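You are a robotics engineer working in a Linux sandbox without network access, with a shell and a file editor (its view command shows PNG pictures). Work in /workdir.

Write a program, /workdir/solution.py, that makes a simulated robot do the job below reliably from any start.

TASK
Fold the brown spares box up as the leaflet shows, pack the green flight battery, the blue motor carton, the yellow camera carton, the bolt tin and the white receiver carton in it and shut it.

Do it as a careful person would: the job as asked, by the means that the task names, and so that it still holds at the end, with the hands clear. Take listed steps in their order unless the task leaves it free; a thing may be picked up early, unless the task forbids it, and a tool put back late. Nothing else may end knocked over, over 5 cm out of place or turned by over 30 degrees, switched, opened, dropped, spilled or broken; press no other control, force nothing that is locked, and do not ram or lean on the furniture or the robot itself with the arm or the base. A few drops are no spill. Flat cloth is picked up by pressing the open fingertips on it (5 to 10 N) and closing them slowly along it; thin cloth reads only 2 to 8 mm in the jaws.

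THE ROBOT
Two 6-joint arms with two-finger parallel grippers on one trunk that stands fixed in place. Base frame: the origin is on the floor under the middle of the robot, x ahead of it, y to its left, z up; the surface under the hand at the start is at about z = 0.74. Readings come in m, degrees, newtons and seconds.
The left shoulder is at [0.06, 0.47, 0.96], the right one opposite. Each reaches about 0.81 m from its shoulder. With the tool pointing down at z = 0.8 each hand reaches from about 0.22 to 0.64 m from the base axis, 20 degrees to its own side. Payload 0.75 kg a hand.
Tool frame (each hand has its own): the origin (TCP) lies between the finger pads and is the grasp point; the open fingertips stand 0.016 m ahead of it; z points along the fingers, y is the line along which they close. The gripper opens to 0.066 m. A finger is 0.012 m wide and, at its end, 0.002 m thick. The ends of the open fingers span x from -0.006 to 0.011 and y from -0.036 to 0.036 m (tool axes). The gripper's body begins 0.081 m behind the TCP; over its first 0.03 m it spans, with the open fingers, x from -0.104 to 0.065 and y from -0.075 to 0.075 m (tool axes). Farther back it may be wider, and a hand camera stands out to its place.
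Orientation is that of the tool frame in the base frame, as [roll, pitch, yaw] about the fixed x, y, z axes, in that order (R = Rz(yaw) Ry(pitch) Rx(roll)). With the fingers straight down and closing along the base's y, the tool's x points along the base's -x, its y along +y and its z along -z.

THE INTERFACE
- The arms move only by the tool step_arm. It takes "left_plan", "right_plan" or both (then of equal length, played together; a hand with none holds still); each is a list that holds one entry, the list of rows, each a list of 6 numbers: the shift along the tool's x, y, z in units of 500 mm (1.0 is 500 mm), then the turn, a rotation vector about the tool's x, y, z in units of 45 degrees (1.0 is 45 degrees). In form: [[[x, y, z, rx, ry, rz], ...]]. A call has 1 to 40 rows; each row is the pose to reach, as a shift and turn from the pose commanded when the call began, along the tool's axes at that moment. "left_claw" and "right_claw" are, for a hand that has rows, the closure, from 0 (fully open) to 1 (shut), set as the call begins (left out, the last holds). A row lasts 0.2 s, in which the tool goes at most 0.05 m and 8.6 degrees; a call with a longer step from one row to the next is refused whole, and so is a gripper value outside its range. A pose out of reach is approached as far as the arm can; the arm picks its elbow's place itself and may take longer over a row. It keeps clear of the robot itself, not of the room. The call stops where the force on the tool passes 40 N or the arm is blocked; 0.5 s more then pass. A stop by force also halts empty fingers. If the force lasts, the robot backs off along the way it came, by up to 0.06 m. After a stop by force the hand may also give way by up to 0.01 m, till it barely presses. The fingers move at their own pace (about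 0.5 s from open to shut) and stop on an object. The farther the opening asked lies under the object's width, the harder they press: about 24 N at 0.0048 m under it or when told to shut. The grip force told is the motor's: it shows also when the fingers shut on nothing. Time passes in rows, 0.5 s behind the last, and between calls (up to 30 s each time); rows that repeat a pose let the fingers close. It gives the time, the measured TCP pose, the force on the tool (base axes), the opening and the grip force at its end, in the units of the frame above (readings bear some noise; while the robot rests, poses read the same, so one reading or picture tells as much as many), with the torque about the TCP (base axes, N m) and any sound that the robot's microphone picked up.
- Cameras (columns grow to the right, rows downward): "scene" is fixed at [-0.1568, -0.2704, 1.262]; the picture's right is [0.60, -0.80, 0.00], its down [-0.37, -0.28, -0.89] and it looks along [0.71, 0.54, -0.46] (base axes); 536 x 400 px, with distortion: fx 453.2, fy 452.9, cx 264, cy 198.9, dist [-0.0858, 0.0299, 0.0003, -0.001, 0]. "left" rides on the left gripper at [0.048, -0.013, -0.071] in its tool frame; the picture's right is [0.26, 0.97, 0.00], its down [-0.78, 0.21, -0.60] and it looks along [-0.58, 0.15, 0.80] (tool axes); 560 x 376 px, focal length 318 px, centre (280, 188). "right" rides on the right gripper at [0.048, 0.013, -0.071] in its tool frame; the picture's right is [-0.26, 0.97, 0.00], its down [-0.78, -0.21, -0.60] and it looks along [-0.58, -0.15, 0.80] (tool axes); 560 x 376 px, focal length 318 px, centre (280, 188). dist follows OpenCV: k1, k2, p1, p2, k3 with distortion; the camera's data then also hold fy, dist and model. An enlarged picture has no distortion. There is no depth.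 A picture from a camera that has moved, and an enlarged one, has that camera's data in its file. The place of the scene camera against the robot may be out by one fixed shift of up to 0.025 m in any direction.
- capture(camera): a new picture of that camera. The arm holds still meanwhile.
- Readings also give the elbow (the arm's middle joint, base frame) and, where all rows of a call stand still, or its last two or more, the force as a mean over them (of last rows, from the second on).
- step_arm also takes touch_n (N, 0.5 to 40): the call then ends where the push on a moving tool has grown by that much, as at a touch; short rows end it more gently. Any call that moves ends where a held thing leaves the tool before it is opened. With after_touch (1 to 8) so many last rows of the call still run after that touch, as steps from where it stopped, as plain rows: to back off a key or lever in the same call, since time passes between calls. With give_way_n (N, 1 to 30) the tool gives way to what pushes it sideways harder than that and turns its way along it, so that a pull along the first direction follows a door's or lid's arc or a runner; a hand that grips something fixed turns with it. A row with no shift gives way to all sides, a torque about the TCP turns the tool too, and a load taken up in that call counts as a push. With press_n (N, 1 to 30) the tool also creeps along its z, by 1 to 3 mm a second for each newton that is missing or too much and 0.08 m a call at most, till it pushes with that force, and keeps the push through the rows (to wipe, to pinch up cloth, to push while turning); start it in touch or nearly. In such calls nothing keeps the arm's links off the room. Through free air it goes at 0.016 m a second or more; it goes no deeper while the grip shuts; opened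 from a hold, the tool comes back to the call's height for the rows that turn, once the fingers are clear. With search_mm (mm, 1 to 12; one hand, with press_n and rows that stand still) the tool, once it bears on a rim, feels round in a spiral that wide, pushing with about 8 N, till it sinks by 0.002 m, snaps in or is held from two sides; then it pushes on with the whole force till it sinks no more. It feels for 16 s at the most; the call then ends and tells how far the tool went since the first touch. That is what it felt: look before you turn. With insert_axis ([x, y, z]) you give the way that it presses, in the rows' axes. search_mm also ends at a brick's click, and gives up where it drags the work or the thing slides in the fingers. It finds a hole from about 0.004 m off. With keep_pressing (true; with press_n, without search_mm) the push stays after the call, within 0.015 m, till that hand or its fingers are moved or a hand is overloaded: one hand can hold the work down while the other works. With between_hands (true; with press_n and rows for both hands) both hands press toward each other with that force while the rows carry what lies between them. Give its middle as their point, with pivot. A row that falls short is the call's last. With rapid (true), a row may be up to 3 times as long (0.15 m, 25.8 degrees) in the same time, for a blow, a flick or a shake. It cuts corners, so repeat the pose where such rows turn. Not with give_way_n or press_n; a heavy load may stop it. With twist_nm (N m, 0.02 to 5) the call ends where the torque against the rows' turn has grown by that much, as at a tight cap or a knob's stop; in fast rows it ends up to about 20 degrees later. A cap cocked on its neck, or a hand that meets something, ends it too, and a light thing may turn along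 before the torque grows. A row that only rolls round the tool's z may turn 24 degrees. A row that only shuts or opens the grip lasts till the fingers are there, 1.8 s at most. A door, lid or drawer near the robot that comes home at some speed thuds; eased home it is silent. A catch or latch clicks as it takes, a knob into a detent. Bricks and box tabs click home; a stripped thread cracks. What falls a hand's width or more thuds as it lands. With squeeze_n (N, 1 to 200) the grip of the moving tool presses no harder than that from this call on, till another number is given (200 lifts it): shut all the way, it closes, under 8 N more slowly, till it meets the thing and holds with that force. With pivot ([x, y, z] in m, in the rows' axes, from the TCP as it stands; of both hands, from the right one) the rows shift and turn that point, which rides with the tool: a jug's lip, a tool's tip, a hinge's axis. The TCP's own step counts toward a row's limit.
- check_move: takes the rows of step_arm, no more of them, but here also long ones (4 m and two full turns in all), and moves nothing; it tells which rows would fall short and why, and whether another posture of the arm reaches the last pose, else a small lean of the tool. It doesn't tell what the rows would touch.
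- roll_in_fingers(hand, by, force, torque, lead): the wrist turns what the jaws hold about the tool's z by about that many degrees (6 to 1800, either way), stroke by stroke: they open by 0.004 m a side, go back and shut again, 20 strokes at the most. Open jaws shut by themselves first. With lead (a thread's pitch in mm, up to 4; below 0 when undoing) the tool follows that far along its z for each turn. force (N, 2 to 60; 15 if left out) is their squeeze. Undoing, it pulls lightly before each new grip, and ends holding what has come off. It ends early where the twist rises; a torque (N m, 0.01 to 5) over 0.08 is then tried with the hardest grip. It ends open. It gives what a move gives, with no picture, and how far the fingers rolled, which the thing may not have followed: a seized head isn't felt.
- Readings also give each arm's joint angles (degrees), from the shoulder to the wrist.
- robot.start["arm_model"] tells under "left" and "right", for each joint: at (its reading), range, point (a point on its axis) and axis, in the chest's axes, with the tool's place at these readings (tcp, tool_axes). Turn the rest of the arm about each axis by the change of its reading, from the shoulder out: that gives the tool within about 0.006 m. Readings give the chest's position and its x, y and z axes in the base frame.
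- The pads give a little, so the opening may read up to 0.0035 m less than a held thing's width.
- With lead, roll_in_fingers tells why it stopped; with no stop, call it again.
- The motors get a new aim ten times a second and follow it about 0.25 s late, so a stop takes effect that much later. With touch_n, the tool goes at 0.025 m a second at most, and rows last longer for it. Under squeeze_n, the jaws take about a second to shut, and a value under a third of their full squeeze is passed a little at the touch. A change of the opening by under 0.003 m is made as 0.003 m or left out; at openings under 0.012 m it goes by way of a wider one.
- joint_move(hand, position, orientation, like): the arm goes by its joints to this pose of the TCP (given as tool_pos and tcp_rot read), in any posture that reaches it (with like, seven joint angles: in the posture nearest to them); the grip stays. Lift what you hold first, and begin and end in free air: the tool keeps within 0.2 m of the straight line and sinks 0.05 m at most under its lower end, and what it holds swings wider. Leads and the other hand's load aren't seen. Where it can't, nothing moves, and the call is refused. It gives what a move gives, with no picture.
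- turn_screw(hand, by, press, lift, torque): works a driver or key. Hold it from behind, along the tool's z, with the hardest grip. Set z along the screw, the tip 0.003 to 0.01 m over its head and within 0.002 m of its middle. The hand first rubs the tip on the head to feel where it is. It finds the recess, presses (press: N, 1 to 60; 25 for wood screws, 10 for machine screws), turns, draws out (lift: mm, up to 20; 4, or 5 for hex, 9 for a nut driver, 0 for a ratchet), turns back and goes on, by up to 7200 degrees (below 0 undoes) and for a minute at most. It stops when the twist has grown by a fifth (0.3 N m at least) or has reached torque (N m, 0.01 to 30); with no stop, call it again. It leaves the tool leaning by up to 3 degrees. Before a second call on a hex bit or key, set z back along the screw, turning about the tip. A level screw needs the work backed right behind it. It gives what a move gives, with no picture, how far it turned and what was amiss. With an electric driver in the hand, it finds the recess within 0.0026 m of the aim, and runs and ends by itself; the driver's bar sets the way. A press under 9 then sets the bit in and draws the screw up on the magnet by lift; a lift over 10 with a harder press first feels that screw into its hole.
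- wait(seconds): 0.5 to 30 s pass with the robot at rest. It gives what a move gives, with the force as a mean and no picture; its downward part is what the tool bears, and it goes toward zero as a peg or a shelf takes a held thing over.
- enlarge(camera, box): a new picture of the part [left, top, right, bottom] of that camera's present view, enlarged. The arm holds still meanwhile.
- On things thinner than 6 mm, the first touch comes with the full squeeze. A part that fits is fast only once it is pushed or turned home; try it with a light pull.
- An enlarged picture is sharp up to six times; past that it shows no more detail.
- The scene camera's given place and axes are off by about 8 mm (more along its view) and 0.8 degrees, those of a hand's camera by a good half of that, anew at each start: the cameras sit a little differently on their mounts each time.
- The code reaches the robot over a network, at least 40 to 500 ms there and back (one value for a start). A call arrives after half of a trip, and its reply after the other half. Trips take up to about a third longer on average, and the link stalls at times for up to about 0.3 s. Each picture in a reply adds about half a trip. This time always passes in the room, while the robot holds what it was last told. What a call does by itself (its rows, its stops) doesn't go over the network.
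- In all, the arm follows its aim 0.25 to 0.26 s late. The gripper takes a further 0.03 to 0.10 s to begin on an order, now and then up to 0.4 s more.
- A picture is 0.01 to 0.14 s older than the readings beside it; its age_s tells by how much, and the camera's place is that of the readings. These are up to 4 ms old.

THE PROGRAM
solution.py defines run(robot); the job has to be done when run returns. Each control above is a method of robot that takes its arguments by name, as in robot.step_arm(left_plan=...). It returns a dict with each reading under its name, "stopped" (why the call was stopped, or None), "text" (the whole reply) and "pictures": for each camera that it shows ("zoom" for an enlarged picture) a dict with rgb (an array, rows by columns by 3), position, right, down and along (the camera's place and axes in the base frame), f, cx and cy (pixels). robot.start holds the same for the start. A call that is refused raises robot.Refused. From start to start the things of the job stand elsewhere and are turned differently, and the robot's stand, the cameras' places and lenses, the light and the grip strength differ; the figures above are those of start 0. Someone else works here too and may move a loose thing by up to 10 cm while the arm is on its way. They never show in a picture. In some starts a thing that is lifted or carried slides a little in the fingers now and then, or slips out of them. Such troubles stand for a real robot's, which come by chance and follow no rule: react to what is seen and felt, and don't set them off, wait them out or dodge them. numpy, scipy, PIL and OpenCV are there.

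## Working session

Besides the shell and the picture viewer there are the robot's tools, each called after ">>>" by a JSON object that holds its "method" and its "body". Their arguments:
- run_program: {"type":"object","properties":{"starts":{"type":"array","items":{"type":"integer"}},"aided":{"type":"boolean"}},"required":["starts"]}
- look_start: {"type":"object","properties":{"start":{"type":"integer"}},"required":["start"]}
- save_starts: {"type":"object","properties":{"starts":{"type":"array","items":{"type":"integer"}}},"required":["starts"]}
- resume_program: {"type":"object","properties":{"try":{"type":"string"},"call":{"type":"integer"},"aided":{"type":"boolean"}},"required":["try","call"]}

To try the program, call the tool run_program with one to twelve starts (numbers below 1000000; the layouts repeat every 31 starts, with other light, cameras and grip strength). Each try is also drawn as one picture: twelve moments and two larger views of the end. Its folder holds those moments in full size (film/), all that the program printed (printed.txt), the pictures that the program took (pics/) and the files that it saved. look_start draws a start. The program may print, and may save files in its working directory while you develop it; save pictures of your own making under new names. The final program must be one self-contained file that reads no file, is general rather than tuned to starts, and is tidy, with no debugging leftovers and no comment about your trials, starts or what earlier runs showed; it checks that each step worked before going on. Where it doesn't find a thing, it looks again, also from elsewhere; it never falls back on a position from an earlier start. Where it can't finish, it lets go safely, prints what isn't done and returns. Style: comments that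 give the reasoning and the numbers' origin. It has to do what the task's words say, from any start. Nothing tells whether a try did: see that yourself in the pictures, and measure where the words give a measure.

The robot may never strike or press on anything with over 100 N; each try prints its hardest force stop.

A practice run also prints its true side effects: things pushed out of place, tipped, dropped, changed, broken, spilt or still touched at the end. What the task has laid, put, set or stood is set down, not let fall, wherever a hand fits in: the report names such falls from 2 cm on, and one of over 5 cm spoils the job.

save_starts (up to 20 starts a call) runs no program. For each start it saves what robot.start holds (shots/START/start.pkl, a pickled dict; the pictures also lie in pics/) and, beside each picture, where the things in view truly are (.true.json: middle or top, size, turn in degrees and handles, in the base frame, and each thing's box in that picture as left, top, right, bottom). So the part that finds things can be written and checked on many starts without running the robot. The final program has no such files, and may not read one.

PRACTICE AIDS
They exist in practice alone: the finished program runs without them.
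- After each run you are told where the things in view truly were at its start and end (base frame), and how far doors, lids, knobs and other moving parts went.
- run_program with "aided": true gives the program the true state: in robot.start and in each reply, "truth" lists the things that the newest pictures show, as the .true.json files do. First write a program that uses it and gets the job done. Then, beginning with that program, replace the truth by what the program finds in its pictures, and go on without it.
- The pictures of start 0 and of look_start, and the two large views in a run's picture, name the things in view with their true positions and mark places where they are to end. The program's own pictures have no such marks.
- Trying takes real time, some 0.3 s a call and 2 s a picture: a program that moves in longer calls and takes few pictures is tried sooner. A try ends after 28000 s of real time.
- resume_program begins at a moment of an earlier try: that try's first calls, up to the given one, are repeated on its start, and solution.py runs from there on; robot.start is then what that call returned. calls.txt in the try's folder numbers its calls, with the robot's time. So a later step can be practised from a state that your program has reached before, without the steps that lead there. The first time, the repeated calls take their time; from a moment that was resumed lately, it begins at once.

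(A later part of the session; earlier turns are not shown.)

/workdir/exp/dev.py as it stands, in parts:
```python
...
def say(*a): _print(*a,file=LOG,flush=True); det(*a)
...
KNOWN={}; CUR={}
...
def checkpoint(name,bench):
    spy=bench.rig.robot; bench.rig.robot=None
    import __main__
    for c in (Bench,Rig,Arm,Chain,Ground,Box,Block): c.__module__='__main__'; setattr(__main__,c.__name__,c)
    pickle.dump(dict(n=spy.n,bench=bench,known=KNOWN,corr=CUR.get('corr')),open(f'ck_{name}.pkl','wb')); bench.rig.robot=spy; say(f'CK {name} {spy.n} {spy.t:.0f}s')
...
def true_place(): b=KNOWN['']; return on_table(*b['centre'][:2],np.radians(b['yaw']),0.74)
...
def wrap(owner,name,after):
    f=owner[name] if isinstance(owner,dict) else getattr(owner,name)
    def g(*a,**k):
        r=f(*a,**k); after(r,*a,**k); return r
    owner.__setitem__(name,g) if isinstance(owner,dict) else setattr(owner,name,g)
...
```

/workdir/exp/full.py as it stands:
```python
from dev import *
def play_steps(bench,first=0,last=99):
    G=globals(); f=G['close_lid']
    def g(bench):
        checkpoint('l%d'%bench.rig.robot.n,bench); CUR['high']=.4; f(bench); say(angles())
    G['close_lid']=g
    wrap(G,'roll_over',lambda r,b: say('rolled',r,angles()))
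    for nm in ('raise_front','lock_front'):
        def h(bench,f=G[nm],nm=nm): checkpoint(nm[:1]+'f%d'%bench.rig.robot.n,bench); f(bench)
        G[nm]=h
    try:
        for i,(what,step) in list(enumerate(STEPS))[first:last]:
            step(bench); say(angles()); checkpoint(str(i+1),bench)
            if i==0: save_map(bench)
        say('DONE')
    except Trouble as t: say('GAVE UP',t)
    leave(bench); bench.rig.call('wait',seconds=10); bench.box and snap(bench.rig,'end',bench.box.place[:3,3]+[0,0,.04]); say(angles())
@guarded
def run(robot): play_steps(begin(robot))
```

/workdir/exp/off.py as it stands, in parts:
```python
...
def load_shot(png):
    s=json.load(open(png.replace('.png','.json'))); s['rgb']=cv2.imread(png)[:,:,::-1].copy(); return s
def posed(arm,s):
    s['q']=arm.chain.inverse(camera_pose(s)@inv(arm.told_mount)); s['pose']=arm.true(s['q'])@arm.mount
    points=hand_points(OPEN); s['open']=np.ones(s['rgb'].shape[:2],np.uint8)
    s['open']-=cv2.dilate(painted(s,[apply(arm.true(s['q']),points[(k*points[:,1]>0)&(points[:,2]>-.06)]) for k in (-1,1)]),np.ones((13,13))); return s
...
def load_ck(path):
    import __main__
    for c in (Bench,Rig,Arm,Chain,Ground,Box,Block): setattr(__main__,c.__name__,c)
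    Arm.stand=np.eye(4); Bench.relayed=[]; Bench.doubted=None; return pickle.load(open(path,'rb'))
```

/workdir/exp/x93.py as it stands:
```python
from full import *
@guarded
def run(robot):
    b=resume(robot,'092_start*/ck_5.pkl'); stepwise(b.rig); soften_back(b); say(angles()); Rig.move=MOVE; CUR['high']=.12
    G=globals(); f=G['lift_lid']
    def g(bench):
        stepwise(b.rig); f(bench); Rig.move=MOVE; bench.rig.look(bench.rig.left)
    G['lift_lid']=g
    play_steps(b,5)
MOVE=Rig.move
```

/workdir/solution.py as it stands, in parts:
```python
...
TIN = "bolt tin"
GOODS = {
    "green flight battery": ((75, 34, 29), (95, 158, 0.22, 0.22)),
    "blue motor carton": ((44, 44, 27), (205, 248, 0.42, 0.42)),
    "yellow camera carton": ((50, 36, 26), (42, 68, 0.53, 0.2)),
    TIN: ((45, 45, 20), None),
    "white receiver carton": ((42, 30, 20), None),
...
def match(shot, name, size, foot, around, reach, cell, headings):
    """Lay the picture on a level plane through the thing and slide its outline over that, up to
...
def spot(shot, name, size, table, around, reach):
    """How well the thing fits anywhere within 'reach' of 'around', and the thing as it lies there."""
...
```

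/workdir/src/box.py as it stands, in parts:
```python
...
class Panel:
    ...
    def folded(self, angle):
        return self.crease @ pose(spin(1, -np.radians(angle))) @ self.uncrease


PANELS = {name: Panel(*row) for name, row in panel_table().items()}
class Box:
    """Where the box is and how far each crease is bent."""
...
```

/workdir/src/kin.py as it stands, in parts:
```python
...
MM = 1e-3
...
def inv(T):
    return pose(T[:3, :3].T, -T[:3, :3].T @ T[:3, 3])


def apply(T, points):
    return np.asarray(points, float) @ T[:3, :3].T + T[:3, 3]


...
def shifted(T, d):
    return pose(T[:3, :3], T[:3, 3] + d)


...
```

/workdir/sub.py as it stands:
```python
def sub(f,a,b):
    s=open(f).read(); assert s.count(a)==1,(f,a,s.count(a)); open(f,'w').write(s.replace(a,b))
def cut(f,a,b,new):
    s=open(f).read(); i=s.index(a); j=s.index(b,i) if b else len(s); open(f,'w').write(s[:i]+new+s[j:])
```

```bash
cd /workdir && rm exp/x93.py && cat > e1.py <<'E'
from sub import *
sub('exp/full.py',"""        checkpoint('l%d'%bench.rig.robot.n,bench);""","""        say('goods',*[apply(inv(true_place()),KNOWN[n]['centre'])[:2]*1000 for n in GOODS]); checkpoint('l%d'%bench.rig.robot.n,bench);""")
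sub('exp/full.py',"""    wrap(G,'roll_over'""","""    def soft(bench,f=G['soften_back']): checkpoint('sb',bench); f(bench)
    G['soften_back']=soft
    wrap(G,'roll_over'""")
E
PYTHONPATH=. python3 e1.py; cd exp; cat > o22.py <<'E'
from off import *
from main import *
d=load_ck('/workdir/runs/092_start13/ck_5.pkl'); b=d['bench']; n="white receiver carton"
for f in ('736','729','733'):
    s=posed(b.rig.left,load_shot(f'/workdir/runs/092_start13/pics/{f}_left.png')); p=apply(d['corr'],[.359,-.001,.74])
    sh,pl=match(s,n,np.array(GOODS[n][0])*MM,p[2],p,.02,2*MM,np.radians([0,90])); print(f,sh,(pl[:3,3]-p)*1000)
    print(spot(s,n,np.array(GOODS[n][0])*MM,p[2],p,.05)[0],spot(s,TIN,np.array(GOODS[TIN][0])*MM,p[2],p,.05)[0])
b.box=Box(b.box.place,b.box.angle)
way=[shifted(b.box.place @ PANELS["back wall"].folded(-a), Z * min(a / 4, 3) * MM) for a in (0, 25, 50)]
for B in way: print(apply(inv(b.box.place)@B,[[0,-.0915,0],[0,.0915,0]])*1000)
E
python3 o22.py; cd ..; ./b exp/full.py
```

```text
736 0.91477275 [-2. -4.  0.]
0.9549888 0.0
729 0.8948864 [-2. -4.  0.]
0.9452363 0.0
733 0.9289773 [-2. -2.  0.]
0.9962491 0.0
[[  0.  -91.5   0. ]
 [ -0.   91.5   0. ]]
[[  0.   -74.99  80.48]
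 [ -0.    90.87   3.14]]
[[ -0.   -27.28 143.72]
 [ -0.    90.35   3.54]]
```

>>> {"method": "run_program", "body": {"starts": [0,6,13,22,14,15,17,18,19,21,23,25], "aided": true}}

```text
start 0: the program ran to its end; ended at 2051 s after 967 calls; force stops 1, the hardest at 40 N; side effects: none; picture: runs/093_start0/film.png
truly, at the start (base frame, m): brown spares box middle [0.466, 0.405, 0.741], turned 174.0 degrees; green flight battery middle [0.514, -0.094, 0.76], turned -82.0 degrees; brown spares box inside top [0.466, 0.404, 0.743], turned 174.0 degrees; blue motor carton middle [0.384, -0.093, 0.759], turned -81.0 degrees; yellow camera carton middle [0.454, -0.137, 0.759], turned -90.0 degrees; bolt tin middle [0.58, -0.135, 0.756], turned -85.0 degrees; white receiver carton middle [0.618, -0.067, 0.756], turned -91.0 degrees; brown spares box right lid wing middle [0.331, 0.186, 0.741], turned to 0.0 degrees (shut 90.0, open 0.0); brown spares box lid middle [0.443, 0.177, 0.741], turned to 0.0 degrees (shut 90.0, open 0.0); brown spares box right back ear middle [0.333, 0.302, 0.741], turned to 0.0 degrees (shut 90.0, open 0.0); brown spares box lid flap middle [0.432, 0.07, 0.741], turned to 0.0 degrees (shut 90.0, open 0.0); brown spares box back wall middle [0.454, 0.289, 0.741], turned to -0.0 degrees (shut 90.0, open 0.0); brown spares box left lid wing middle [0.554, 0.162, 0.741], turned to 0.0 degrees (shut 90.0, open 0.0); brown spares box left back ear middle [0.576, 0.277, 0.741], turned to 0.0 degrees (shut 90.0, open 0.0); brown spares box right side middle [0.345, 0.418, 0.741], turned to 0.0 degrees (shut 90.0, open 0.0); picking board middle [0.501, -0.107, 0.743], turned -85.0 degrees
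truly, at the end (base frame, m): brown spares box middle [0.445, 0.599, 0.741], turned 178.0 degrees; green flight battery middle [0.412, 0.558, 0.757], turned 179.0 degrees; brown spares box inside top [0.445, 0.597, 0.743], turned 178.0 degrees; blue motor carton middle [0.488, 0.562, 0.756], turned -2.0 degrees; yellow camera carton middle [0.443, 0.633, 0.756], turned -2.0 degrees; bolt tin middle [0.39, 0.627, 0.753], turned 7.0 degrees; white receiver carton middle [0.504, 0.633, 0.753], turned -2.0 degrees; brown spares box lid flap middle [0.443, 0.511, 0.964], turned to 50.3 degrees (shut 90.0, open 0.0); brown spares box lid middle [0.442, 0.484, 0.867], turned to 46.5 degrees (shut 90.0, open 0.0); brown spares box left lid wing middle [0.536, 0.501, 0.868], turned to 85.0 degrees (shut 90.0, open 0.0); brown spares box right lid wing middle [0.348, 0.507, 0.868], turned to 84.2 degrees (shut 90.0, open 0.0); brown spares box back wall middle [0.442, 0.49, 0.761], turned to 49.9 degrees (shut 90.0, open 0.0); brown spares box right back ear middle [0.374, 0.512, 0.767], turned to 89.1 degrees (shut 90.0, open 0.0); black tray middle [0.489, -0.518, 0.757], turned -90.0 degrees; video goggles middle [0.464, -0.29, 0.766], turned -90.0 degrees; purple antenna middle [0.589, -0.32, 0.773], turned -90.0 degrees
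truly, parts that move: brown spares box right lid wing turns from 90 (shut) to 0 (open) degrees: 0 at the start, -3.5 to 169 on the way, 84.2 at the end; brown spares box lid turns from 90 (shut) to 0 (open) degrees: 0 at the start, -1.4 to 79.4 on the way, 46.5 at the end; brown spares box right back ear turns from 90 (shut) to 0 (open) degrees: 0 at the start, -23.9 to 163.1 on the way, 89.1 at the end; brown spares box lid flap turns from 90 (shut) to 0 (open) degrees: 0 at the start, -0.1 to 122.2 on the way, 50.3 at the end; brown spares box back wall turns from 90 (shut) to 0 (open) degrees: -0 at the start, -0.2 to 89.7 on the way, 49.9 at the end; brown spares box left lid wing turns from 90 (shut) to 0 (open) degrees: 0 at the start, -0.1 to 168.7 on the way, 85 at the end; brown spares box left back ear turns from 90 (shut) to 0 (open) degrees: 0 at the start, -35.2 to 168.1 on the way, 95.4 at the end; brown spares box right side turns from 90 (shut) to 0 (open) degrees: 0 at the start, -0.1 to 147.4 on the way, 89 at the end

start 6: the program ran to its end; ended at 1736 s after 894 calls; force stops 1, the hardest at 40 N; side effects: none; picture: runs/093_start6/film.png
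truly, at the start (base frame, m): brown spares box middle [0.454, 0.377, 0.741], turned 167.0 degrees; green flight battery middle [0.484, -0.095, 0.76], turned -89.0 degrees; brown spares box inside top [0.454, 0.375, 0.743], turned 167.0 degrees; blue motor carton middle [0.354, -0.08, 0.759], turned -88.0 degrees; yellow camera carton middle [0.419, -0.132, 0.759], turned -97.0 degrees; bolt tin middle [0.544, -0.144, 0.756], turned -92.0 degrees; white receiver carton middle [0.59, -0.081, 0.756], turned -98.0 degrees; picking board middle [0.469, -0.107, 0.743], turned -92.0 degrees; brown spares box back wall middle [0.428, 0.263, 0.741], turned to -0.0 degrees (shut 90.0, open 0.0); video goggles middle [0.414, -0.29, 0.766], turned -90.0 degrees; brown spares box lid flap middle [0.378, 0.049, 0.741], turned to 0.0 degrees (shut 90.0, open 0.0); brown spares box lid middle [0.402, 0.154, 0.741], turned to 0.0 degrees (shut 90.0, open 0.0); brown spares box right back ear middle [0.309, 0.291, 0.741], turned to 0.0 degrees (shut 90.0, open 0.0); brown spares box left back ear middle [0.547, 0.236, 0.741], turned to 0.0 degrees (shut 90.0, open 0.0); brown spares box right lid wing middle [0.293, 0.176, 0.741], turned to 0.0 degrees (shut 90.0, open 0.0); brown spares box left lid wing middle [0.511, 0.125, 0.741], turned to 0.0 degrees (shut 90.0, open 0.0)
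truly, at the end (base frame, m): brown spares box middle [0.423, 0.404, 0.741], turned 177.0 degrees; brown spares box lid middle [0.423, 0.397, 0.792], turned to 92.4 degrees (shut 90.0, open 0.0); brown spares box wall top middle [0.428, 0.492, 0.793], turned to 83.3 degrees (shut 90.0, open 0.0); brown spares box lid flap middle [0.427, 0.484, 0.771], turned to 87.3 degrees (shut 90.0, open 0.0); brown spares box inner wall middle [0.427, 0.488, 0.768], turned to 95.9 degrees (shut 90.0, open 0.0); brown spares box left lid wing middle [0.515, 0.395, 0.772], turned to 87.9 degrees (shut 90.0, open 0.0); brown spares box front wall middle [0.428, 0.495, 0.767], turned to 89.5 degrees (shut 90.0, open 0.0); brown spares box left side middle [0.52, 0.399, 0.767], turned to 89.3 degrees (shut 90.0, open 0.0); brown spares box right lid wing middle [0.33, 0.405, 0.772], turned to 87.9 degrees (shut 90.0, open 0.0); brown spares box right side middle [0.326, 0.409, 0.767], turned to 89.3 degrees (shut 90.0, open 0.0); purple antenna middle [0.539, -0.32, 0.773], turned -90.0 degrees; brown spares box back wall middle [0.418, 0.311, 0.767], turned to 87.6 degrees (shut 90.0, open 0.0); brown spares box right back ear middle [0.35, 0.319, 0.767], turned to 89.7 degrees (shut 90.0, open 0.0); black tray middle [0.439, -0.518, 0.757], turned -90.0 degrees; video goggles middle [0.414, -0.29, 0.766], turned -90.0 degrees; purple antenna middle [0.539, -0.26, 0.773], turned -90.0 degrees
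truly, parts that move: brown spares box back wall turns from 90 (shut) to 0 (open) degrees: -0 at the start, -0.2 to 90.5 on the way, 87.6 at the end; brown spares box lid flap turns from 90 (shut) to 0 (open) degrees: 0 at the start, -0.1 to 120.8 on the way, 87.3 at the end; brown spares box lid turns from 90 (shut) to 0 (open) degrees: 0 at the start, -1 to 92.4 on the way, 92.4 at the end; brown spares box right back ear turns from 90 (shut) to 0 (open) degrees: 0 at the start, -23.4 to 162.8 on the way, 89.7 at the end; brown spares box left back ear turns from 90 (shut) to 0 (open) degrees: 0 at the start, -21.7 to 164.2 on the way, 89.7 at the end; brown spares box right lid wing turns from 90 (shut) to 0 (open) degrees: 0 at the start, -0.1 to 165.8 on the way, 87.9 at the end; brown spares box left lid wing turns from 90 (shut) to 0 (open) degrees: 0 at the start, -0.1 to 165 on the way, 87.9 at the end; brown spares box front wall turns from 90 (shut) to 0 (open) degrees: -0 at the start, -0.2 to 92.2 on the way, 89.5 at the end

start 13: the program ran to its end; ended at 1714 s after 879 calls; force stops 0; side effects: none; picture: runs/093_start13/film.png
truly, at the start (base frame, m): brown spares box middle [0.512, 0.321, 0.741], turned 156.0 degrees; green flight battery middle [0.456, -0.187, 0.76], turned 92.0 degrees; brown spares box inside top [0.511, 0.32, 0.743], turned 156.0 degrees; blue motor carton middle [0.586, -0.201, 0.759], turned 93.0 degrees; yellow camera carton middle [0.521, -0.15, 0.759], turned 84.0 degrees; bolt tin middle [0.395, -0.14, 0.756], turned 89.0 degrees; white receiver carton middle [0.35, -0.203, 0.756], turned 83.0 degrees; brown spares box right lid wing middle [0.315, 0.154, 0.741], turned to 0.0 degrees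 (shut 90.0, open 0.0); brown spares box lid flap middle [0.375, 0.014, 0.741], turned to 0.0 degrees (shut 90.0, open 0.0); picking board middle [0.47, -0.175, 0.743], turned 89.0 degrees; brown spares box lid middle [0.419, 0.112, 0.741], turned to 0.0 degrees (shut 90.0, open 0.0); brown spares box right back ear middle [0.353, 0.264, 0.741], turned to 0.0 degrees (shut 90.0, open 0.0); brown spares box back wall middle [0.464, 0.214, 0.741], turned to -0.0 degrees (shut 90.0, open 0.0); brown spares box left lid wing middle [0.52, 0.063, 0.741], turned to 0.0 degrees (shut 90.0, open 0.0); video goggles middle [0.465, -0.39, 0.766], turned -90.0 degrees; brown spares box right side middle [0.4, 0.371, 0.741], turned to 0.0 degrees (shut 90.0, open 0.0)
truly, at the end (base frame, m): brown spares box middle [0.418, 0.426, 0.741], turned 177.0 degrees; brown spares box lid middle [0.417, 0.419, 0.792], turned to 92.7 degrees (shut 90.0, open 0.0); brown spares box wall top middle [0.422, 0.515, 0.793], turned to 83.8 degrees (shut 90.0, open 0.0); brown spares box left lid wing middle [0.51, 0.418, 0.772], turned to 89.8 degrees (shut 90.0, open 0.0); brown spares box inner wall middle [0.422, 0.511, 0.768], turned to 95.3 degrees (shut 90.0, open 0.0); brown spares box left side middle [0.515, 0.422, 0.767], turned to 89.3 degrees (shut 90.0, open 0.0); video goggles middle [0.465, -0.39, 0.766], turned -90.0 degrees; brown spares box front wall middle [0.422, 0.518, 0.767], turned to 89.5 degrees (shut 90.0, open 0.0); brown spares box right lid wing middle [0.325, 0.426, 0.772], turned to 87.9 degrees (shut 90.0, open 0.0); brown spares box back wall middle [0.414, 0.334, 0.767], turned to 87.5 degrees (shut 90.0, open 0.0); purple antenna middle [0.589, -0.42,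 0.773], turned -90.0 degrees; brown spares box right side middle [0.321, 0.43, 0.767], turned to 89.3 degrees (shut 90.0, open 0.0); purple antenna middle [0.589, -0.36, 0.773], turned -90.0 degrees; antenna holder middle [0.589, -0.39, 0.749], turned -90.0 degrees; black tray middle [0.489, -0.618, 0.757], turned -90.0 degrees; folded orange t-shirt middle [0.493, 0.682, 0.771], turned -89.0 degrees
truly, parts that move: brown spares box right lid wing turns from 90 (shut) to 0 (open) degrees: 0 at the start, -2.7 to 167.7 on the way, 87.9 at the end; brown spares box lid flap turns from 90 (shut) to 0 (open) degrees: 0 at the start, -0.1 to 123.9 on the way, 87 at the end; brown spares box lid turns from 90 (shut) to 0 (open) degrees: 0 at the start, -1.8 to 92.7 on the way, 92.7 at the end; brown spares box right back ear turns from 90 (shut) to 0 (open) degrees: 0 at the start, -20.5 to 163 on the way, 89.6 at the end; brown spares box back wall turns from 90 (shut) to 0 (open) degrees: -0 at the start, -0.2 to 90.5 on the way, 87.5 at the end; brown spares box left lid wing turns from 90 (shut) to 0 (open) degrees: 0 at the start, -0.1 to 167.2 on the way, 89.8 at the end; brown spares box right side turns from 90 (shut) to 0 (open) degrees: 0 at the start, -0.1 to 146.6 on the way, 89.3 at the end; brown spares box right front ear turns from 90 (shut) to 0 (open) degrees: -0 at the start, -20.4 to 131.6 on the way, 89.6 at the end

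start 22: the program ran to its end; ended at 1810 s after 915 calls; force stops 0; side effects: none; picture: runs/093_start22/film.png
truly, at the start (base frame, m): brown spares box middle [0.469, 0.218, 0.741], turned -175.0 degrees; green flight battery middle [0.491, -0.273, 0.76], turned -80.0 degrees; brown spares box inside top [0.469, 0.216, 0.743], turned -175.0 degrees; blue motor carton middle [0.361, -0.277, 0.759], turned -79.0 degrees; yellow camera carton middle [0.432, -0.319, 0.759], turned -88.0 degrees; bolt tin middle [0.558, -0.312, 0.756], turned -83.0 degrees; white receiver carton middle [0.594, -0.243, 0.756], turned -89.0 degrees; brown spares box right back ear middle [0.357, 0.092, 0.741], turned to 0.0 degrees (shut 90.0, open 0.0); brown spares box right lid wing middle [0.376, -0.023, 0.741], turned to 0.0 degrees (shut 90.0, open 0.0); brown spares box right side middle [0.347, 0.208, 0.741], turned to 0.0 degrees (shut 90.0, open 0.0); brown spares box back wall middle [0.478, 0.101, 0.741], turned to -0.0 degrees (shut 90.0, open 0.0); brown spares box lid middle [0.487, -0.011, 0.741], turned to 0.0 degrees (shut 90.0, open 0.0); picking board middle [0.479, -0.287, 0.743], turned -83.0 degrees; brown spares box lid flap middle [0.496, -0.118, 0.741], turned to 0.0 degrees (shut 90.0, open 0.0); brown spares box right front ear middle [0.338, 0.325, 0.741], turned to -0.0 degrees (shut 90.0, open 0.0); brown spares box left back ear middle [0.6, 0.111, 0.741], turned to 0.0 degrees (shut 90.0, open 0.0)
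truly, at the end (base frame, m): brown spares box middle [0.417, 0.37, 0.741], turned 174.0 degrees; brown spares box wall top middle [0.427, 0.458, 0.793], turned to 84.5 degrees (shut 90.0, open 0.0); brown spares box lid middle [0.416, 0.363, 0.791], turned to 93.1 degrees (shut 90.0, open 0.0); brown spares box inner wall middle [0.427, 0.454, 0.768], turned to 94.6 degrees (shut 90.0, open 0.0); purple antenna middle [0.539, -0.46, 0.773], turned -90.0 degrees; brown spares box front wall middle [0.428, 0.461, 0.767], turned to 89.5 degrees (shut 90.0, open 0.0); brown spares box left front ear middle [0.494, 0.45, 0.767], turned to 89.6 degrees (shut 90.0, open 0.0); purple antenna middle [0.539, -0.52, 0.773], turned -90.0 degrees; brown spares box left lid wing middle [0.509, 0.356, 0.771], turned to 88.0 degrees (shut 90.0, open 0.0); brown spares box right front ear middle [0.36, 0.466, 0.767], turned to 89.6 degrees (shut 90.0, open 0.0); video goggles middle [0.415, -0.49, 0.766], turned -90.0 degrees; brown spares box left side middle [0.513, 0.359, 0.767], turned to 89.4 degrees (shut 90.0, open 0.0); brown spares box right lid wing middle [0.325, 0.377, 0.771], turned to 89.0 degrees (shut 90.0, open 0.0); brown spares box right side middle [0.321, 0.381, 0.767], turned to 89.4 degrees (shut 90.0, open 0.0); folded orange t-shirt middle [0.444, 0.586, 0.771], turned -89.0 degrees; brown spares box back wall middle [0.407, 0.278, 0.767], turned to 87.6 degrees (shut 90.0, open 0.0)
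truly, parts that move: brown spares box right back ear turns from 90 (shut) to 0 (open) degrees: 0 at the start, -18.9 to 162.8 on the way, 89.7 at the end; brown spares box right lid wing turns from 90 (shut) to 0 (open) degrees: 0 at the start, -0.1 to 166.4 on the way, 89 at the end; brown spares box right side turns from 90 (shut) to 0 (open) degrees: 0 at the start, -0.1 to 145.7 on the way, 89.4 at the end; brown spares box back wall turns from 90 (shut) to 0 (open) degrees: -0 at the start, -0.4 to 90.5 on the way, 87.6 at the end; brown spares box lid turns from 90 (shut) to 0 (open) degrees: 0 at the start, -4.4 to 93.1 on the way, 93.1 at the end; brown spares box lid flap turns from 90 (shut) to 0 (open) degrees: 0 at the start, -0.1 to 127.3 on the way, 86.7 at the end; brown spares box right front ear turns from 90 (shut) to 0 (open) degrees: -0 at the start, -18.7 to 132.2 on the way, 89.6 at the end; brown spares box left back ear turns from 90 (shut) to 0 (open) degrees: 0 at the start, -31 to 167.1 on the way, 89.7 at the end

start 14: the program ran to its end; ended at 1600 s after 858 calls; force stops 0; side effects: none; picture: runs/093_start14/film.png
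truly, at the start (base frame, m): brown spares box middle [0.411, 0.402, 0.741], turned 149.0 degrees; green flight battery middle [0.446, -0.092, 0.76], turned -93.0 degrees; brown spares box inside top [0.41, 0.4, 0.743], turned 149.0 degrees; blue motor carton middle [0.318, -0.066, 0.759], turned -92.0 degrees; yellow camera carton middle [0.378, -0.123, 0.759], turned -101.0 degrees; bolt tin middle [0.503, -0.145, 0.756], turned -96.0 degrees; white receiver carton middle [0.553, -0.086, 0.756], turned -102.0 degrees; brown spares box lid middle [0.293, 0.205, 0.741], turned to -0.0 degrees (shut 90.0, open 0.0); brown spares box back wall middle [0.351, 0.301, 0.741], turned to -0.0 degrees (shut 90.0, open 0.0); brown spares box left lid wing middle [0.388, 0.145, 0.741], turned to 0.0 degrees (shut 90.0, open 0.0); brown spares box left back ear middle [0.456, 0.239, 0.741], turned to 0.0 degrees (shut 90.0, open 0.0); brown spares box right lid wing middle [0.195, 0.26, 0.741], turned to 0.0 degrees (shut 90.0, open 0.0); brown spares box lid flap middle [0.238, 0.113, 0.741], turned to 0.0 degrees (shut 90.0, open 0.0); brown spares box right back ear middle [0.246, 0.364, 0.741], turned to 0.0 degrees (shut 90.0, open 0.0); brown spares box left side middle [0.516, 0.339, 0.741], turned to -0.0 degrees (shut 90.0, open 0.0); brown spares box right side middle [0.306, 0.465, 0.741], turned to 0.0 degrees (shut 90.0, open 0.0)
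truly, at the end (base frame, m): brown spares box middle [0.404, 0.425, 0.741], turned 176.0 degrees; brown spares box lid middle [0.404, 0.418, 0.792], turned to 92.7 degrees (shut 90.0, open 0.0); brown spares box wall top middle [0.41, 0.514, 0.793], turned to 82.5 degrees (shut 90.0, open 0.0); brown spares box left lid wing middle [0.496, 0.415, 0.772], turned to 87.9 degrees (shut 90.0, open 0.0); brown spares box left side middle [0.501, 0.419, 0.767], turned to 89.3 degrees (shut 90.0, open 0.0); brown spares box inner wall middle [0.41, 0.51, 0.768], turned to 96.6 degrees (shut 90.0, open 0.0); brown spares box front wall middle [0.41, 0.517, 0.767], turned to 89.5 degrees (shut 90.0, open 0.0); brown spares box back wall middle [0.398, 0.333, 0.767], turned to 87.6 degrees (shut 90.0, open 0.0); purple antenna middle [0.539, -0.32, 0.773], turned -90.0 degrees; brown spares box right lid wing middle [0.311, 0.428, 0.772], turned to 87.9 degrees (shut 90.0, open 0.0); brown spares box right front ear middle [0.343, 0.518, 0.767], turned to 89.6 degrees (shut 90.0, open 0.0); brown spares box right side middle [0.308, 0.432, 0.767], turned to 89.3 degrees (shut 90.0, open 0.0); black tray middle [0.439, -0.518, 0.757], turned -90.0 degrees; video goggles middle [0.415, -0.29, 0.766], turned -90.0 degrees; purple antenna middle [0.539, -0.26, 0.773], turned -90.0 degrees; antenna holder middle [0.539, -0.29, 0.749], turned -90.0 degrees
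truly, parts that move: brown spares box lid turns from 90 (shut) to 0 (open) degrees: -0 at the start, -2.5 to 92.7 on the way, 92.7 at the end; brown spares box back wall turns from 90 (shut) to 0 (open) degrees: -0 at the start, -0.2 to 90.5 on the way, 87.6 at the end; brown spares box left lid wing turns from 90 (shut) to 0 (open) degrees: 0 at the start, -0.1 to 165 on the way, 87.9 at the end; brown spares box left back ear turns from 90 (shut) to 0 (open) degrees: 0 at the start, -19.9 to 164.1 on the way, 89.7 at the end; brown spares box right lid wing turns from 90 (shut) to 0 (open) degrees: 0 at the start, -0.1 to 167.3 on the way, 87.9 at the end; brown spares box lid flap turns from 90 (shut) to 0 (open) degrees: 0 at the start, -0.1 to 124.6 on the way, 87 at the end; brown spares box right back ear turns from 90 (shut) to 0 (open) degrees: 0 at the start, -24.8 to 163.3 on the way, 89.6 at the end; brown spares box left side turns from 90 (shut) to 0 (open) degrees: -0 at the start, -0.1 to 146.2 on the way, 89.3 at the end

start 15: the program ran to its end; ended at 1866 s after 929 calls; force stops 0; side effects: none; picture: runs/093_start15/film.png
truly, at the start (base frame, m): brown spares box middle [0.498, 0.29, 0.741], turned 169.0 degrees; green flight battery middle [0.538, -0.185, 0.76], turned -93.0 degrees; brown spares box inside top [0.498, 0.288, 0.743], turned 169.0 degrees; blue motor carton middle [0.41, -0.159, 0.759], turned -92.0 degrees; yellow camera carton middle [0.47, -0.216, 0.759], turned -101.0 degrees; bolt tin middle [0.594, -0.237, 0.756], turned -96.0 degrees; white receiver carton middle [0.645, -0.179, 0.756], turned -102.0 degrees; brown spares box right back ear middle [0.356, 0.198, 0.741], turned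 to 0.0 degrees (shut 90.0, open 0.0); brown spares box right lid wing middle [0.344, 0.083, 0.741], turned to 0.0 degrees (shut 90.0, open 0.0); brown spares box lid middle [0.455, 0.065, 0.741], turned to 0.0 degrees (shut 90.0, open 0.0); brown spares box back wall middle [0.476, 0.175, 0.741], turned to -0.0 degrees (shut 90.0, open 0.0); picking board middle [0.522, -0.196, 0.743], turned -96.0 degrees; brown spares box right side middle [0.378, 0.313, 0.741], turned to 0.0 degrees (shut 90.0, open 0.0); video goggles middle [0.465, -0.39, 0.766], turned -90.0 degrees; brown spares box lid flap middle [0.435, -0.041, 0.741], turned to 0.0 degrees (shut 90.0, open 0.0); purple antenna middle [0.589, -0.36, 0.773], turned -90.0 degrees
truly, at the end (base frame, m): brown spares box middle [0.419, 0.43, 0.741], turned 175.0 degrees; brown spares box lid middle [0.418, 0.423, 0.793], turned to 92.4 degrees (shut 90.0, open 0.0); brown spares box wall top middle [0.426, 0.518, 0.793], turned to 80.4 degrees (shut 90.0, open 0.0); brown spares box left lid wing middle [0.51, 0.419, 0.773], turned to 88.9 degrees (shut 90.0, open 0.0); brown spares box left side middle [0.515, 0.422, 0.767], turned to 89.3 degrees (shut 90.0, open 0.0); brown spares box inner wall middle [0.425, 0.514, 0.769], turned to 98.7 degrees (shut 90.0, open 0.0); video goggles middle [0.465, -0.39, 0.766], turned -90.0 degrees; brown spares box front wall middle [0.426, 0.522, 0.767], turned to 89.5 degrees (shut 90.0, open 0.0); brown spares box right lid wing middle [0.326, 0.434, 0.773], turned to 88.3 degrees (shut 90.0, open 0.0); brown spares box back wall middle [0.411, 0.338, 0.767], turned to 87.5 degrees (shut 90.0, open 0.0); purple antenna middle [0.589, -0.42, 0.773], turned -90.0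 degrees; brown spares box right front ear middle [0.358, 0.524, 0.767], turned to 89.6 degrees (shut 90.0, open 0.0); brown spares box right side middle [0.322, 0.438, 0.767], turned to 89.3 degrees (shut 90.0, open 0.0); purple antenna middle [0.589, -0.36, 0.773], turned -90.0 degrees; antenna holder middle [0.589, -0.39, 0.749], turned -90.0 degrees; black tray middle [0.489, -0.618, 0.757], turned -90.0 degrees
truly, parts that move: brown spares box right back ear turns from 90 (shut) to 0 (open) degrees: 0 at the start, -5.5 to 163.7 on the way, 89.6 at the end; brown spares box right lid wing turns from 90 (shut) to 0 (open) degrees: 0 at the start, -3.1 to 168.2 on the way, 88.3 at the end; brown spares box lid turns from 90 (shut) to 0 (open) degrees: 0 at the start, -2.5 to 92.4 on the way, 92.4 at the end; brown spares box back wall turns from 90 (shut) to 0 (open) degrees: -0 at the start, -0.3 to 90.5 on the way, 87.5 at the end; brown spares box right side turns from 90 (shut) to 0 (open) degrees: 0 at the start, -0.1 to 140 on the way, 89.3 at the end; brown spares box lid flap turns from 90 (shut) to 0 (open) degrees: 0 at the start, -0.1 to 121.4 on the way, 87.3 at the end; brown spares box right front ear turns from 90 (shut) to 0 (open) degrees: -0 at the start, -5.5 to 131.4 on the way, 89.6 at the end; brown spares box wall top turns from 90 (shut) to 0 (open) degrees: -0 at the start, -0 to 96.5 on the way, 80.4 at the end

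start 17: the program ran to its end; ended at 1691 s after 877 calls; force stops 1, the hardest at 40 N; side effects: none; picture: runs/093_start17/film.png
truly, at the start (base frame, m): brown spares box middle [0.461, 0.203, 0.741], turned -178.0 degrees; green flight battery middle [0.488, -0.212, 0.76], turned -82.0 degrees; brown spares box inside top [0.461, 0.202, 0.743], turned -178.0 degrees; blue motor carton middle [0.357, -0.211, 0.759], turned -81.0 degrees; yellow camera carton middle [0.427, -0.255, 0.759], turned -90.0 degrees; bolt tin middle [0.554, -0.253, 0.756], turned -85.0 degrees; white receiver carton middle [0.592, -0.185, 0.756], turned -91.0 degrees; picking board middle [0.475, -0.225, 0.743], turned -85.0 degrees; brown spares box lid flap middle [0.471, -0.133, 0.741], turned to 0.0 degrees (shut 90.0, open 0.0); brown spares box right lid wing middle [0.356, -0.033, 0.741], turned to 0.0 degrees (shut 90.0, open 0.0); brown spares box right back ear middle [0.342, 0.083, 0.741], turned to 0.0 degrees (shut 90.0, open 0.0); brown spares box lid middle [0.468, -0.026, 0.741], turned to 0.0 degrees (shut 90.0, open 0.0); video goggles middle [0.464, -0.44, 0.766], turned -90.0 degrees; brown spares box right side middle [0.338, 0.2, 0.741], turned to 0.0 degrees (shut 90.0, open 0.0); purple antenna middle [0.589, -0.41, 0.773], turned -90.0 degrees; brown spares box back wall middle [0.464, 0.086, 0.741], turned to -0.0 degrees (shut 90.0, open 0.0)
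truly, at the end (base frame, m): brown spares box middle [0.419, 0.39, 0.741], turned 173.0 degrees; brown spares box wall top middle [0.43, 0.478, 0.793], turned to 82.9 degrees (shut 90.0, open 0.0); brown spares box lid middle [0.418, 0.383, 0.792], turned to 92.6 degrees (shut 90.0, open 0.0); brown spares box inner wall middle [0.43, 0.474, 0.768], turned to 96.2 degrees (shut 90.0, open 0.0); brown spares box front wall middle [0.431, 0.481, 0.767], turned to 89.5 degrees (shut 90.0, open 0.0); video goggles middle [0.464, -0.44, 0.766], turned -90.0 degrees; brown spares box left lid wing middle [0.511, 0.375, 0.772], turned to 87.9 degrees (shut 90.0, open 0.0); brown spares box left side middle [0.515, 0.378, 0.767], turned to 89.3 degrees (shut 90.0, open 0.0); brown spares box right lid wing middle [0.327, 0.398, 0.772], turned to 87.9 degrees (shut 90.0, open 0.0); purple antenna middle [0.589, -0.41, 0.773], turned -90.0 degrees; purple antenna middle [0.589, -0.47, 0.773], turned -90.0 degrees; brown spares box right side middle [0.323, 0.402, 0.767], turned to 89.3 degrees (shut 90.0, open 0.0); brown spares box back wall middle [0.408, 0.298, 0.767], turned to 87.8 degrees (shut 90.0, open 0.0); brown spares box right back ear middle [0.34, 0.311, 0.767], turned to 89.9 degrees (shut 90.0, open 0.0); antenna holder middle [0.589, -0.44, 0.749], turned -90.0 degrees; folded orange t-shirt middle [0.494, 0.633, 0.771], turned -89.0 degrees
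truly, parts that move: brown spares box lid flap turns from 90 (shut) to 0 (open) degrees: 0 at the start, -0.1 to 124.8 on the way, 87.2 at the end; brown spares box right lid wing turns from 90 (shut) to 0 (open) degrees: 0 at the start, -4.2 to 166.2 on the way, 87.9 at the end; brown spares box right back ear turns from 90 (shut) to 0 (open) degrees: 0 at the start, -22.4 to 164.6 on the way, 89.9 at the end; brown spares box lid turns from 90 (shut) to 0 (open) degrees: 0 at the start, -2.1 to 92.6 on the way, 92.6 at the end; brown spares box right side turns from 90 (shut) to 0 (open) degrees: 0 at the start, -0.1 to 146.9 on the way, 89.3 at the end; brown spares box back wall turns from 90 (shut) to 0 (open) degrees: -0 at the start, -0.3 to 90.5 on the way, 87.8 at the end; brown spares box left lid wing turns from 90 (shut) to 0 (open) degrees: 0 at the start, -0.1 to 167.1 on the way, 87.9 at the end; brown spares box inner wall turns from 90 (shut) to 0 (open) degrees: -0 at the start, -0 to 109 on the way, 96.2 at the end

start 18: the program ran to its end; ended at 1845 s after 949 calls; force stops 1, the hardest at 40 N; side effects: club pile was pushed out of place; picture: runs/093_start18/film.png
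truly, at the start (base frame, m): brown spares box middle [0.388, 0.255, 0.741], turned 165.0 degrees; green flight battery middle [0.474, -0.177, 0.76], turned -78.0 degrees; brown spares box inside top [0.387, 0.254, 0.743], turned 165.0 degrees; blue motor carton middle [0.344, -0.187, 0.759], turned -77.0 degrees; yellow camera carton middle [0.417, -0.225, 0.759], turned -86.0 degrees; bolt tin middle [0.543, -0.213, 0.756], turned -81.0 degrees; white receiver carton middle [0.576, -0.143, 0.756], turned -87.0 degrees; brown spares box back wall middle [0.358, 0.142, 0.741], turned to -0.0 degrees (shut 90.0, open 0.0); video goggles middle [0.414, -0.39, 0.766], turned -90.0 degrees; purple antenna middle [0.539, -0.36, 0.773], turned -90.0 degrees; brown spares box lid middle [0.33, 0.033, 0.741], turned to -0.0 degrees (shut 90.0, open 0.0); purple antenna middle [0.539, -0.42, 0.773], turned -90.0 degrees; brown spares box right back ear middle [0.24, 0.173, 0.741], turned to 0.0 degrees (shut 90.0, open 0.0); brown spares box right lid wing middle [0.221, 0.058, 0.741], turned to 0.0 degrees (shut 90.0, open 0.0); brown spares box left back ear middle [0.476, 0.112, 0.741], turned to 0.0 degrees (shut 90.0, open 0.0); picking board middle [0.462, -0.192, 0.743], turned -81.0 degrees
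truly, at the end (base frame, m): brown spares box middle [0.449, 0.56, 0.741], turned 178.0 degrees; green flight battery middle [0.42, 0.516, 0.757], turned 1.0 degrees; brown spares box inside top [0.449, 0.559, 0.743], turned 178.0 degrees; blue motor carton middle [0.493, 0.521, 0.756], turned -3.0 degrees; yellow camera carton middle [0.449, 0.596, 0.756], turned 0.0 degrees; bolt tin middle [0.394, 0.588, 0.753], turned -171.0 degrees; white receiver carton middle [0.508, 0.596, 0.753], turned -1.0 degrees; brown spares box lid flap middle [0.446, 0.48, 0.959], turned to 63.0 degrees (shut 90.0, open 0.0); brown spares box lid middle [0.445, 0.448, 0.867], turned to 47.4 degrees (shut 90.0, open 0.0); brown spares box right lid wing middle [0.352, 0.472, 0.867], turned to 87.1 degrees (shut 90.0, open 0.0); purple antenna middle [0.539, -0.42, 0.773], turned -90.0 degrees; brown spares box back wall middle [0.445, 0.452, 0.761], turned to 50.4 degrees (shut 90.0, open 0.0); purple antenna middle [0.539, -0.36, 0.773], turned -90.0 degrees; brown spares box right back ear middle [0.377, 0.475, 0.767], turned to 89.9 degrees (shut 90.0, open 0.0); video goggles middle [0.414, -0.39, 0.766], turned -90.0 degrees; brown spares box right side middle [0.352, 0.564, 0.767], turned to 89.6 degrees (shut 90.0, open 0.0)
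truly, parts that move: brown spares box back wall turns from 90 (shut) to 0 (open) degrees: -0 at the start, -0.2 to 90.5 on the way, 50.4 at the end; brown spares box lid turns from 90 (shut) to 0 (open) degrees: -0 at the start, -0.9 to 80.1 on the way, 47.4 at the end; brown spares box right back ear turns from 90 (shut) to 0 (open) degrees: 0 at the start, -15.6 to 166.6 on the way, 89.9 at the end; brown spares box right lid wing turns from 90 (shut) to 0 (open) degrees: 0 at the start, -0.1 to 167.3 on the way, 87.1 at the end; brown spares box left back ear turns from 90 (shut) to 0 (open) degrees: 0 at the start, -28.1 to 163.4 on the way, 89.8 at the end; brown spares box inner wall turns from 90 (shut) to 0 (open) degrees: -0 at the start, -0 to 106.7 on the way, 86.1 at the end; brown spares box wall top turns from 90 (shut) to 0 (open) degrees: -0 at the start, -0.1 to 114.9 on the way, 93.1 at the end; brown spares box front wall turns from 90 (shut) to 0 (open) degrees: -0 at the start, -0.2 to 92.2 on the way, 89.5 at the end

start 19: the program ran to its end; ended at 1063 s after 540 calls; force stops 0; side effects: none; picture: runs/093_start19/film.png
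truly, at the start (base frame, m): brown spares box middle [0.429, 0.194, 0.741], turned 171.0 degrees; green flight battery middle [0.523, -0.244, 0.76], turned -94.0 degrees; brown spares box inside top [0.429, 0.193, 0.743], turned 171.0 degrees; blue motor carton middle [0.395, -0.218, 0.759], turned -93.0 degrees; yellow camera carton middle [0.454, -0.275, 0.759], turned -102.0 degrees; bolt tin middle [0.579, -0.298, 0.756], turned -97.0 degrees; white receiver carton middle [0.63, -0.239, 0.756], turned -103.0 degrees; brown spares box lid middle [0.395, -0.032, 0.741], turned to 0.0 degrees (shut 90.0, open 0.0); brown spares box right lid wing middle [0.284, -0.019, 0.741], turned to 0.0 degrees (shut 90.0, open 0.0); brown spares box back wall middle [0.412, 0.078, 0.741], turned to -0.0 degrees (shut 90.0, open 0.0); brown spares box right back ear middle [0.291, 0.097, 0.741], turned to 0.0 degrees (shut 90.0, open 0.0); video goggles middle [0.464, -0.44, 0.766], turned -90.0 degrees; picking board middle [0.507, -0.255, 0.743], turned -97.0 degrees; brown spares box lid flap middle [0.379, -0.138, 0.741], turned to 0.0 degrees (shut 90.0, open 0.0); purple antenna middle [0.589, -0.41, 0.773], turned -90.0 degrees; brown spares box left lid wing middle [0.505, -0.052, 0.741], turned to 0.0 degrees (shut 90.0, open 0.0)
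truly, at the end (base frame, m): brown spares box middle [0.422, 0.292, 0.741], turned 178.0 degrees; green flight battery middle [0.523, -0.244, 0.76], turned -94.0 degrees; brown spares box inside top [0.422, 0.291, 0.743], turned 178.0 degrees; blue motor carton middle [0.395, -0.218, 0.759], turned -93.0 degrees; yellow camera carton middle [0.454, -0.275, 0.759], turned -102.0 degrees; bolt tin middle [0.579, -0.298, 0.756], turned -97.0 degrees; white receiver carton middle [0.63, -0.239, 0.756], turned -103.0 degrees; brown spares box wall top middle [0.425, 0.381, 0.793], turned to 76.8 degrees (shut 90.0, open 0.0); brown spares box inner wall middle [0.425, 0.377, 0.769], turned to 102.2 degrees (shut 90.0, open 0.0); brown spares box front wall middle [0.425, 0.384, 0.767], turned to 89.6 degrees (shut 90.0, open 0.0); brown spares box left front ear middle [0.493, 0.378, 0.768], turned to 89.6 degrees (shut 90.0, open 0.0); video goggles middle [0.464, -0.44, 0.766], turned -90.0 degrees; brown spares box right front ear middle [0.357, 0.383, 0.768], turned to 89.6 degrees (shut 90.0, open 0.0); purple antenna middle [0.589, -0.41, 0.773], turned -90.0 degrees; purple antenna middle [0.589, -0.47, 0.773], turned -90.0 degrees; brown spares box left side middle [0.519, 0.289, 0.767], turned to 88.6 degrees (shut 90.0, open 0.0)
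truly, parts that move: brown spares box lid turns from 90 (shut) to 0 (open) degrees: 0 at the start, -2.9 to 0.1 on the way, -0.1 at the end; brown spares box right lid wing turns from 90 (shut) to 0 (open) degrees: 0 at the start, 0 to 0.2 on the way, 0.2 at the end; brown spares box back wall turns from 90 (shut) to 0 (open) degrees: -0 at the start, -0.1 to 0.5 on the way, 0.1 at the end; brown spares box right back ear turns from 90 (shut) to 0 (open) degrees: 0 at the start, -21.2 to 0 on the way, -7.1 at the end; brown spares box lid flap turns from 90 (shut) to 0 (open) degrees: 0 at the start, -0.1 to 4.5 on the way, 0 at the end; brown spares box left lid wing turns from 90 (shut) to 0 (open) degrees: 0 at the start, 0 to 0.2 on the way, 0.2 at the end; brown spares box inner wall turns from 90 (shut) to 0 (open) degrees: -0 at the start, -0 to 112.6 on the way, 102.2 at the end; brown spares box wall top turns from 90 (shut) to 0 (open) degrees: -0 at the start, -0.1 to 83.4 on the way, 76.8 at the end

start 21: the program ran to its end; ended at 1770 s after 894 calls; force stops 0; side effects: none; picture: runs/093_start21/film.png
truly, at the start (base frame, m): brown spares box middle [0.393, 0.296, 0.741], turned -160.0 degrees; green flight battery middle [0.463, -0.162, 0.76], turned -92.0 degrees; brown spares box inside top [0.393, 0.294, 0.743], turned -160.0 degrees; blue motor carton middle [0.335, -0.139, 0.759], turned -91.0 degrees; yellow camera carton middle [0.396, -0.194, 0.759], turned -100.0 degrees; bolt tin middle [0.521, -0.214, 0.756], turned -95.0 degrees; white receiver carton middle [0.57, -0.154, 0.756], turned -101.0 degrees; brown spares box back wall middle [0.434, 0.186, 0.741], turned to -0.0 degrees (shut 90.0,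 open 0.0); brown spares box right back ear middle [0.319, 0.144, 0.741], turned to 0.0 degrees (shut 90.0, open 0.0); brown spares box lid middle [0.473, 0.081, 0.741], turned to 0.0 degrees (shut 90.0, open 0.0); brown spares box right lid wing middle [0.369, 0.038, 0.741], turned to 0.0 degrees (shut 90.0, open 0.0); brown spares box right side middle [0.278, 0.253, 0.741], turned to 0.0 degrees (shut 90.0, open 0.0); brown spares box left back ear middle [0.548, 0.228, 0.741], turned to 0.0 degrees (shut 90.0, open 0.0); brown spares box left lid wing middle [0.579, 0.116, 0.741], turned to 0.0 degrees (shut 90.0, open 0.0); picking board middle [0.448, -0.173, 0.743], turned -95.0 degrees; brown spares box lid flap middle [0.51, -0.02, 0.741], turned to 0.0 degrees (shut 90.0, open 0.0)
truly, at the end (base frame, m): brown spares box middle [0.427, 0.417, 0.741], turned 177.0 degrees; brown spares box lid middle [0.427, 0.41, 0.792], turned to 92.2 degrees (shut 90.0, open 0.0); brown spares box wall top middle [0.433, 0.506, 0.793], turned to 82.7 degrees (shut 90.0, open 0.0); purple antenna middle [0.539, -0.42, 0.773], turned -90.0 degrees; brown spares box inner wall middle [0.432, 0.502, 0.768], turned to 96.5 degrees (shut 90.0, open 0.0); brown spares box front wall middle [0.433, 0.509, 0.767], turned to 89.5 degrees (shut 90.0, open 0.0); purple antenna middle [0.539, -0.36, 0.773], turned -90.0 degrees; brown spares box left side middle [0.524, 0.411, 0.767], turned to 89.2 degrees (shut 90.0, open 0.0); brown spares box right lid wing middle [0.335, 0.419, 0.772], turned to 87.9 degrees (shut 90.0, open 0.0); video goggles middle [0.415, -0.39, 0.766], turned -90.0 degrees; brown spares box right side middle [0.331, 0.423, 0.767], turned to 89.2 degrees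 (shut 90.0, open 0.0); brown spares box back wall middle [0.422, 0.325, 0.767], turned to 87.9 degrees (shut 90.0, open 0.0); brown spares box right back ear middle [0.354, 0.333, 0.767], turned to 90.1 degrees (shut 90.0, open 0.0); antenna holder middle [0.539, -0.39, 0.749], turned -90.0 degrees; black tray middle [0.439, -0.618, 0.757], turned -90.0 degrees; folded orange t-shirt middle [0.443, 0.682, 0.771], turned -89.0 degrees
truly, parts that move: brown spares box back wall turns from 90 (shut) to 0 (open) degrees: -0 at the start, -0.3 to 90.5 on the way, 87.9 at the end; brown spares box right back ear turns from 90 (shut) to 0 (open) degrees: 0 at the start, -23.9 to 165.2 on the way, 90.1 at the end; brown spares box lid turns from 90 (shut) to 0 (open) degrees: 0 at the start, -2.9 to 92.2 on the way, 92.2 at the end; brown spares box right lid wing turns from 90 (shut) to 0 (open) degrees: 0 at the start, -0.1 to 165.2 on the way, 87.9 at the end; brown spares box right side turns from 90 (shut) to 0 (open) degrees: 0 at the start, -0.1 to 147.5 on the way, 89.2 at the end; brown spares box left back ear turns from 90 (shut) to 0 (open) degrees: 0 at the start, -29.2 to 167.6 on the way, 90.1 at the end; brown spares box left lid wing turns from 90 (shut) to 0 (open) degrees: 0 at the start, -0.1 to 164 on the way, 87.8 at the end; brown spares box lid flap turns from 90 (shut) to 0 (open) degrees: 0 at the start, -0.1 to 122 on the way, 87.6 at the end

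start 23: the program ran to its end; ended at 1956 s after 875 calls; force stops 0; side effects: none; picture: runs/093_start23/film.png
truly, at the start (base frame, m): brown spares box middle [0.455, 0.273, 0.741], turned 164.0 degrees; green flight battery middle [0.523, -0.228, 0.76], turned -99.0 degrees; brown spares box inside top [0.454, 0.271, 0.743], turned 164.0 degrees; blue motor carton middle [0.399, -0.189, 0.759], turned -98.0 degrees; yellow camera carton middle [0.452, -0.252, 0.759], turned -107.0 degrees; bolt tin middle [0.574, -0.287, 0.756], turned -102.0 degrees; white receiver carton middle [0.63, -0.234, 0.756], turned -108.0 degrees; brown spares box lid middle [0.393, 0.052, 0.741], turned to 0.0 degrees (shut 90.0, open 0.0); brown spares box right lid wing middle [0.285, 0.078, 0.741], turned to 0.0 degrees (shut 90.0, open 0.0); brown spares box back wall middle [0.423, 0.16, 0.741], turned to -0.0 degrees (shut 90.0, open 0.0); brown spares box right back ear middle [0.306, 0.193, 0.741], turned to 0.0 degrees (shut 90.0, open 0.0); brown spares box lid flap middle [0.365, -0.052, 0.741], turned to 0.0 degrees (shut 90.0, open 0.0); picking board middle [0.507, -0.237, 0.743], turned -102.0 degrees; brown spares box left lid wing middle [0.5, 0.018, 0.741], turned to 0.0 degrees (shut 90.0, open 0.0); brown spares box left back ear middle [0.541, 0.127, 0.741], turned to 0.0 degrees (shut 90.0, open 0.0); brown spares box right side middle [0.337, 0.305, 0.741], turned to 0.0 degrees (shut 90.0, open 0.0)
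truly, at the end (base frame, m): brown spares box middle [0.409, 0.375, 0.741], turned 173.0 degrees; brown spares box wall top middle [0.42, 0.463, 0.793], turned to 83.4 degrees (shut 90.0, open 0.0); brown spares box lid middle [0.408, 0.368, 0.792], turned to 93.0 degrees (shut 90.0, open 0.0); brown spares box inner wall middle [0.419, 0.459, 0.768], turned to 95.7 degrees (shut 90.0, open 0.0); brown spares box front wall middle [0.42, 0.466, 0.767], turned to 89.5 degrees (shut 90.0, open 0.0); brown spares box left front ear middle [0.487, 0.454, 0.767], turned to 89.6 degrees (shut 90.0, open 0.0); video goggles middle [0.465, -0.44, 0.766], turned -90.0 degrees; brown spares box left lid wing middle [0.5, 0.359, 0.772], turned to 89.5 degrees (shut 90.0, open 0.0); brown spares box left side middle [0.505, 0.362, 0.767], turned to 89.3 degrees (shut 90.0, open 0.0); purple antenna middle [0.589, -0.41, 0.773], turned -90.0 degrees; purple antenna middle [0.589, -0.47, 0.773], turned -90.0 degrees; brown spares box right lid wing middle [0.316, 0.383, 0.772], turned to 88.7 degrees (shut 90.0, open 0.0); brown spares box right side middle [0.313, 0.387, 0.767], turned to 89.3 degrees (shut 90.0, open 0.0); brown spares box back wall middle [0.397, 0.283, 0.767], turned to 87.6 degrees (shut 90.0, open 0.0); antenna holder middle [0.589, -0.44, 0.749], turned -90.0 degrees; folded orange t-shirt middle [0.493, 0.632, 0.771], turned -89.0 degrees
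truly, parts that move: brown spares box lid turns from 90 (shut) to 0 (open) degrees: 0 at the start, -1.3 to 93 on the way, 93 at the end; brown spares box right lid wing turns from 90 (shut) to 0 (open) degrees: 0 at the start, -3.9 to 165.4 on the way, 88.7 at the end; brown spares box back wall turns from 90 (shut) to 0 (open) degrees: -0 at the start, -0.5 to 90.5 on the way, 87.6 at the end; brown spares box right back ear turns from 90 (shut) to 0 (open) degrees: 0 at the start, -21.8 to 163.5 on the way, 89.6 at the end; brown spares box lid flap turns from 90 (shut) to 0 (open) degrees: 0 at the start, -0.1 to 124.8 on the way, 86.8 at the end; brown spares box left lid wing turns from 90 (shut) to 0 (open) degrees: 0 at the start, -0.1 to 166.7 on the way, 89.5 at the end; brown spares box left back ear turns from 90 (shut) to 0 (open) degrees: 0 at the start, -21.4 to 165.5 on the way, 89.6 at the end; brown spares box right side turns from 90 (shut) to 0 (open) degrees: 0 at the start, -0.1 to 146.8 on the way, 89.3 at the end

start 25: the program ran to its end; ended at 1812 s after 968 calls; force stops 2, the hardest at 50 N; side effects: none; picture: runs/093_start25/film.png
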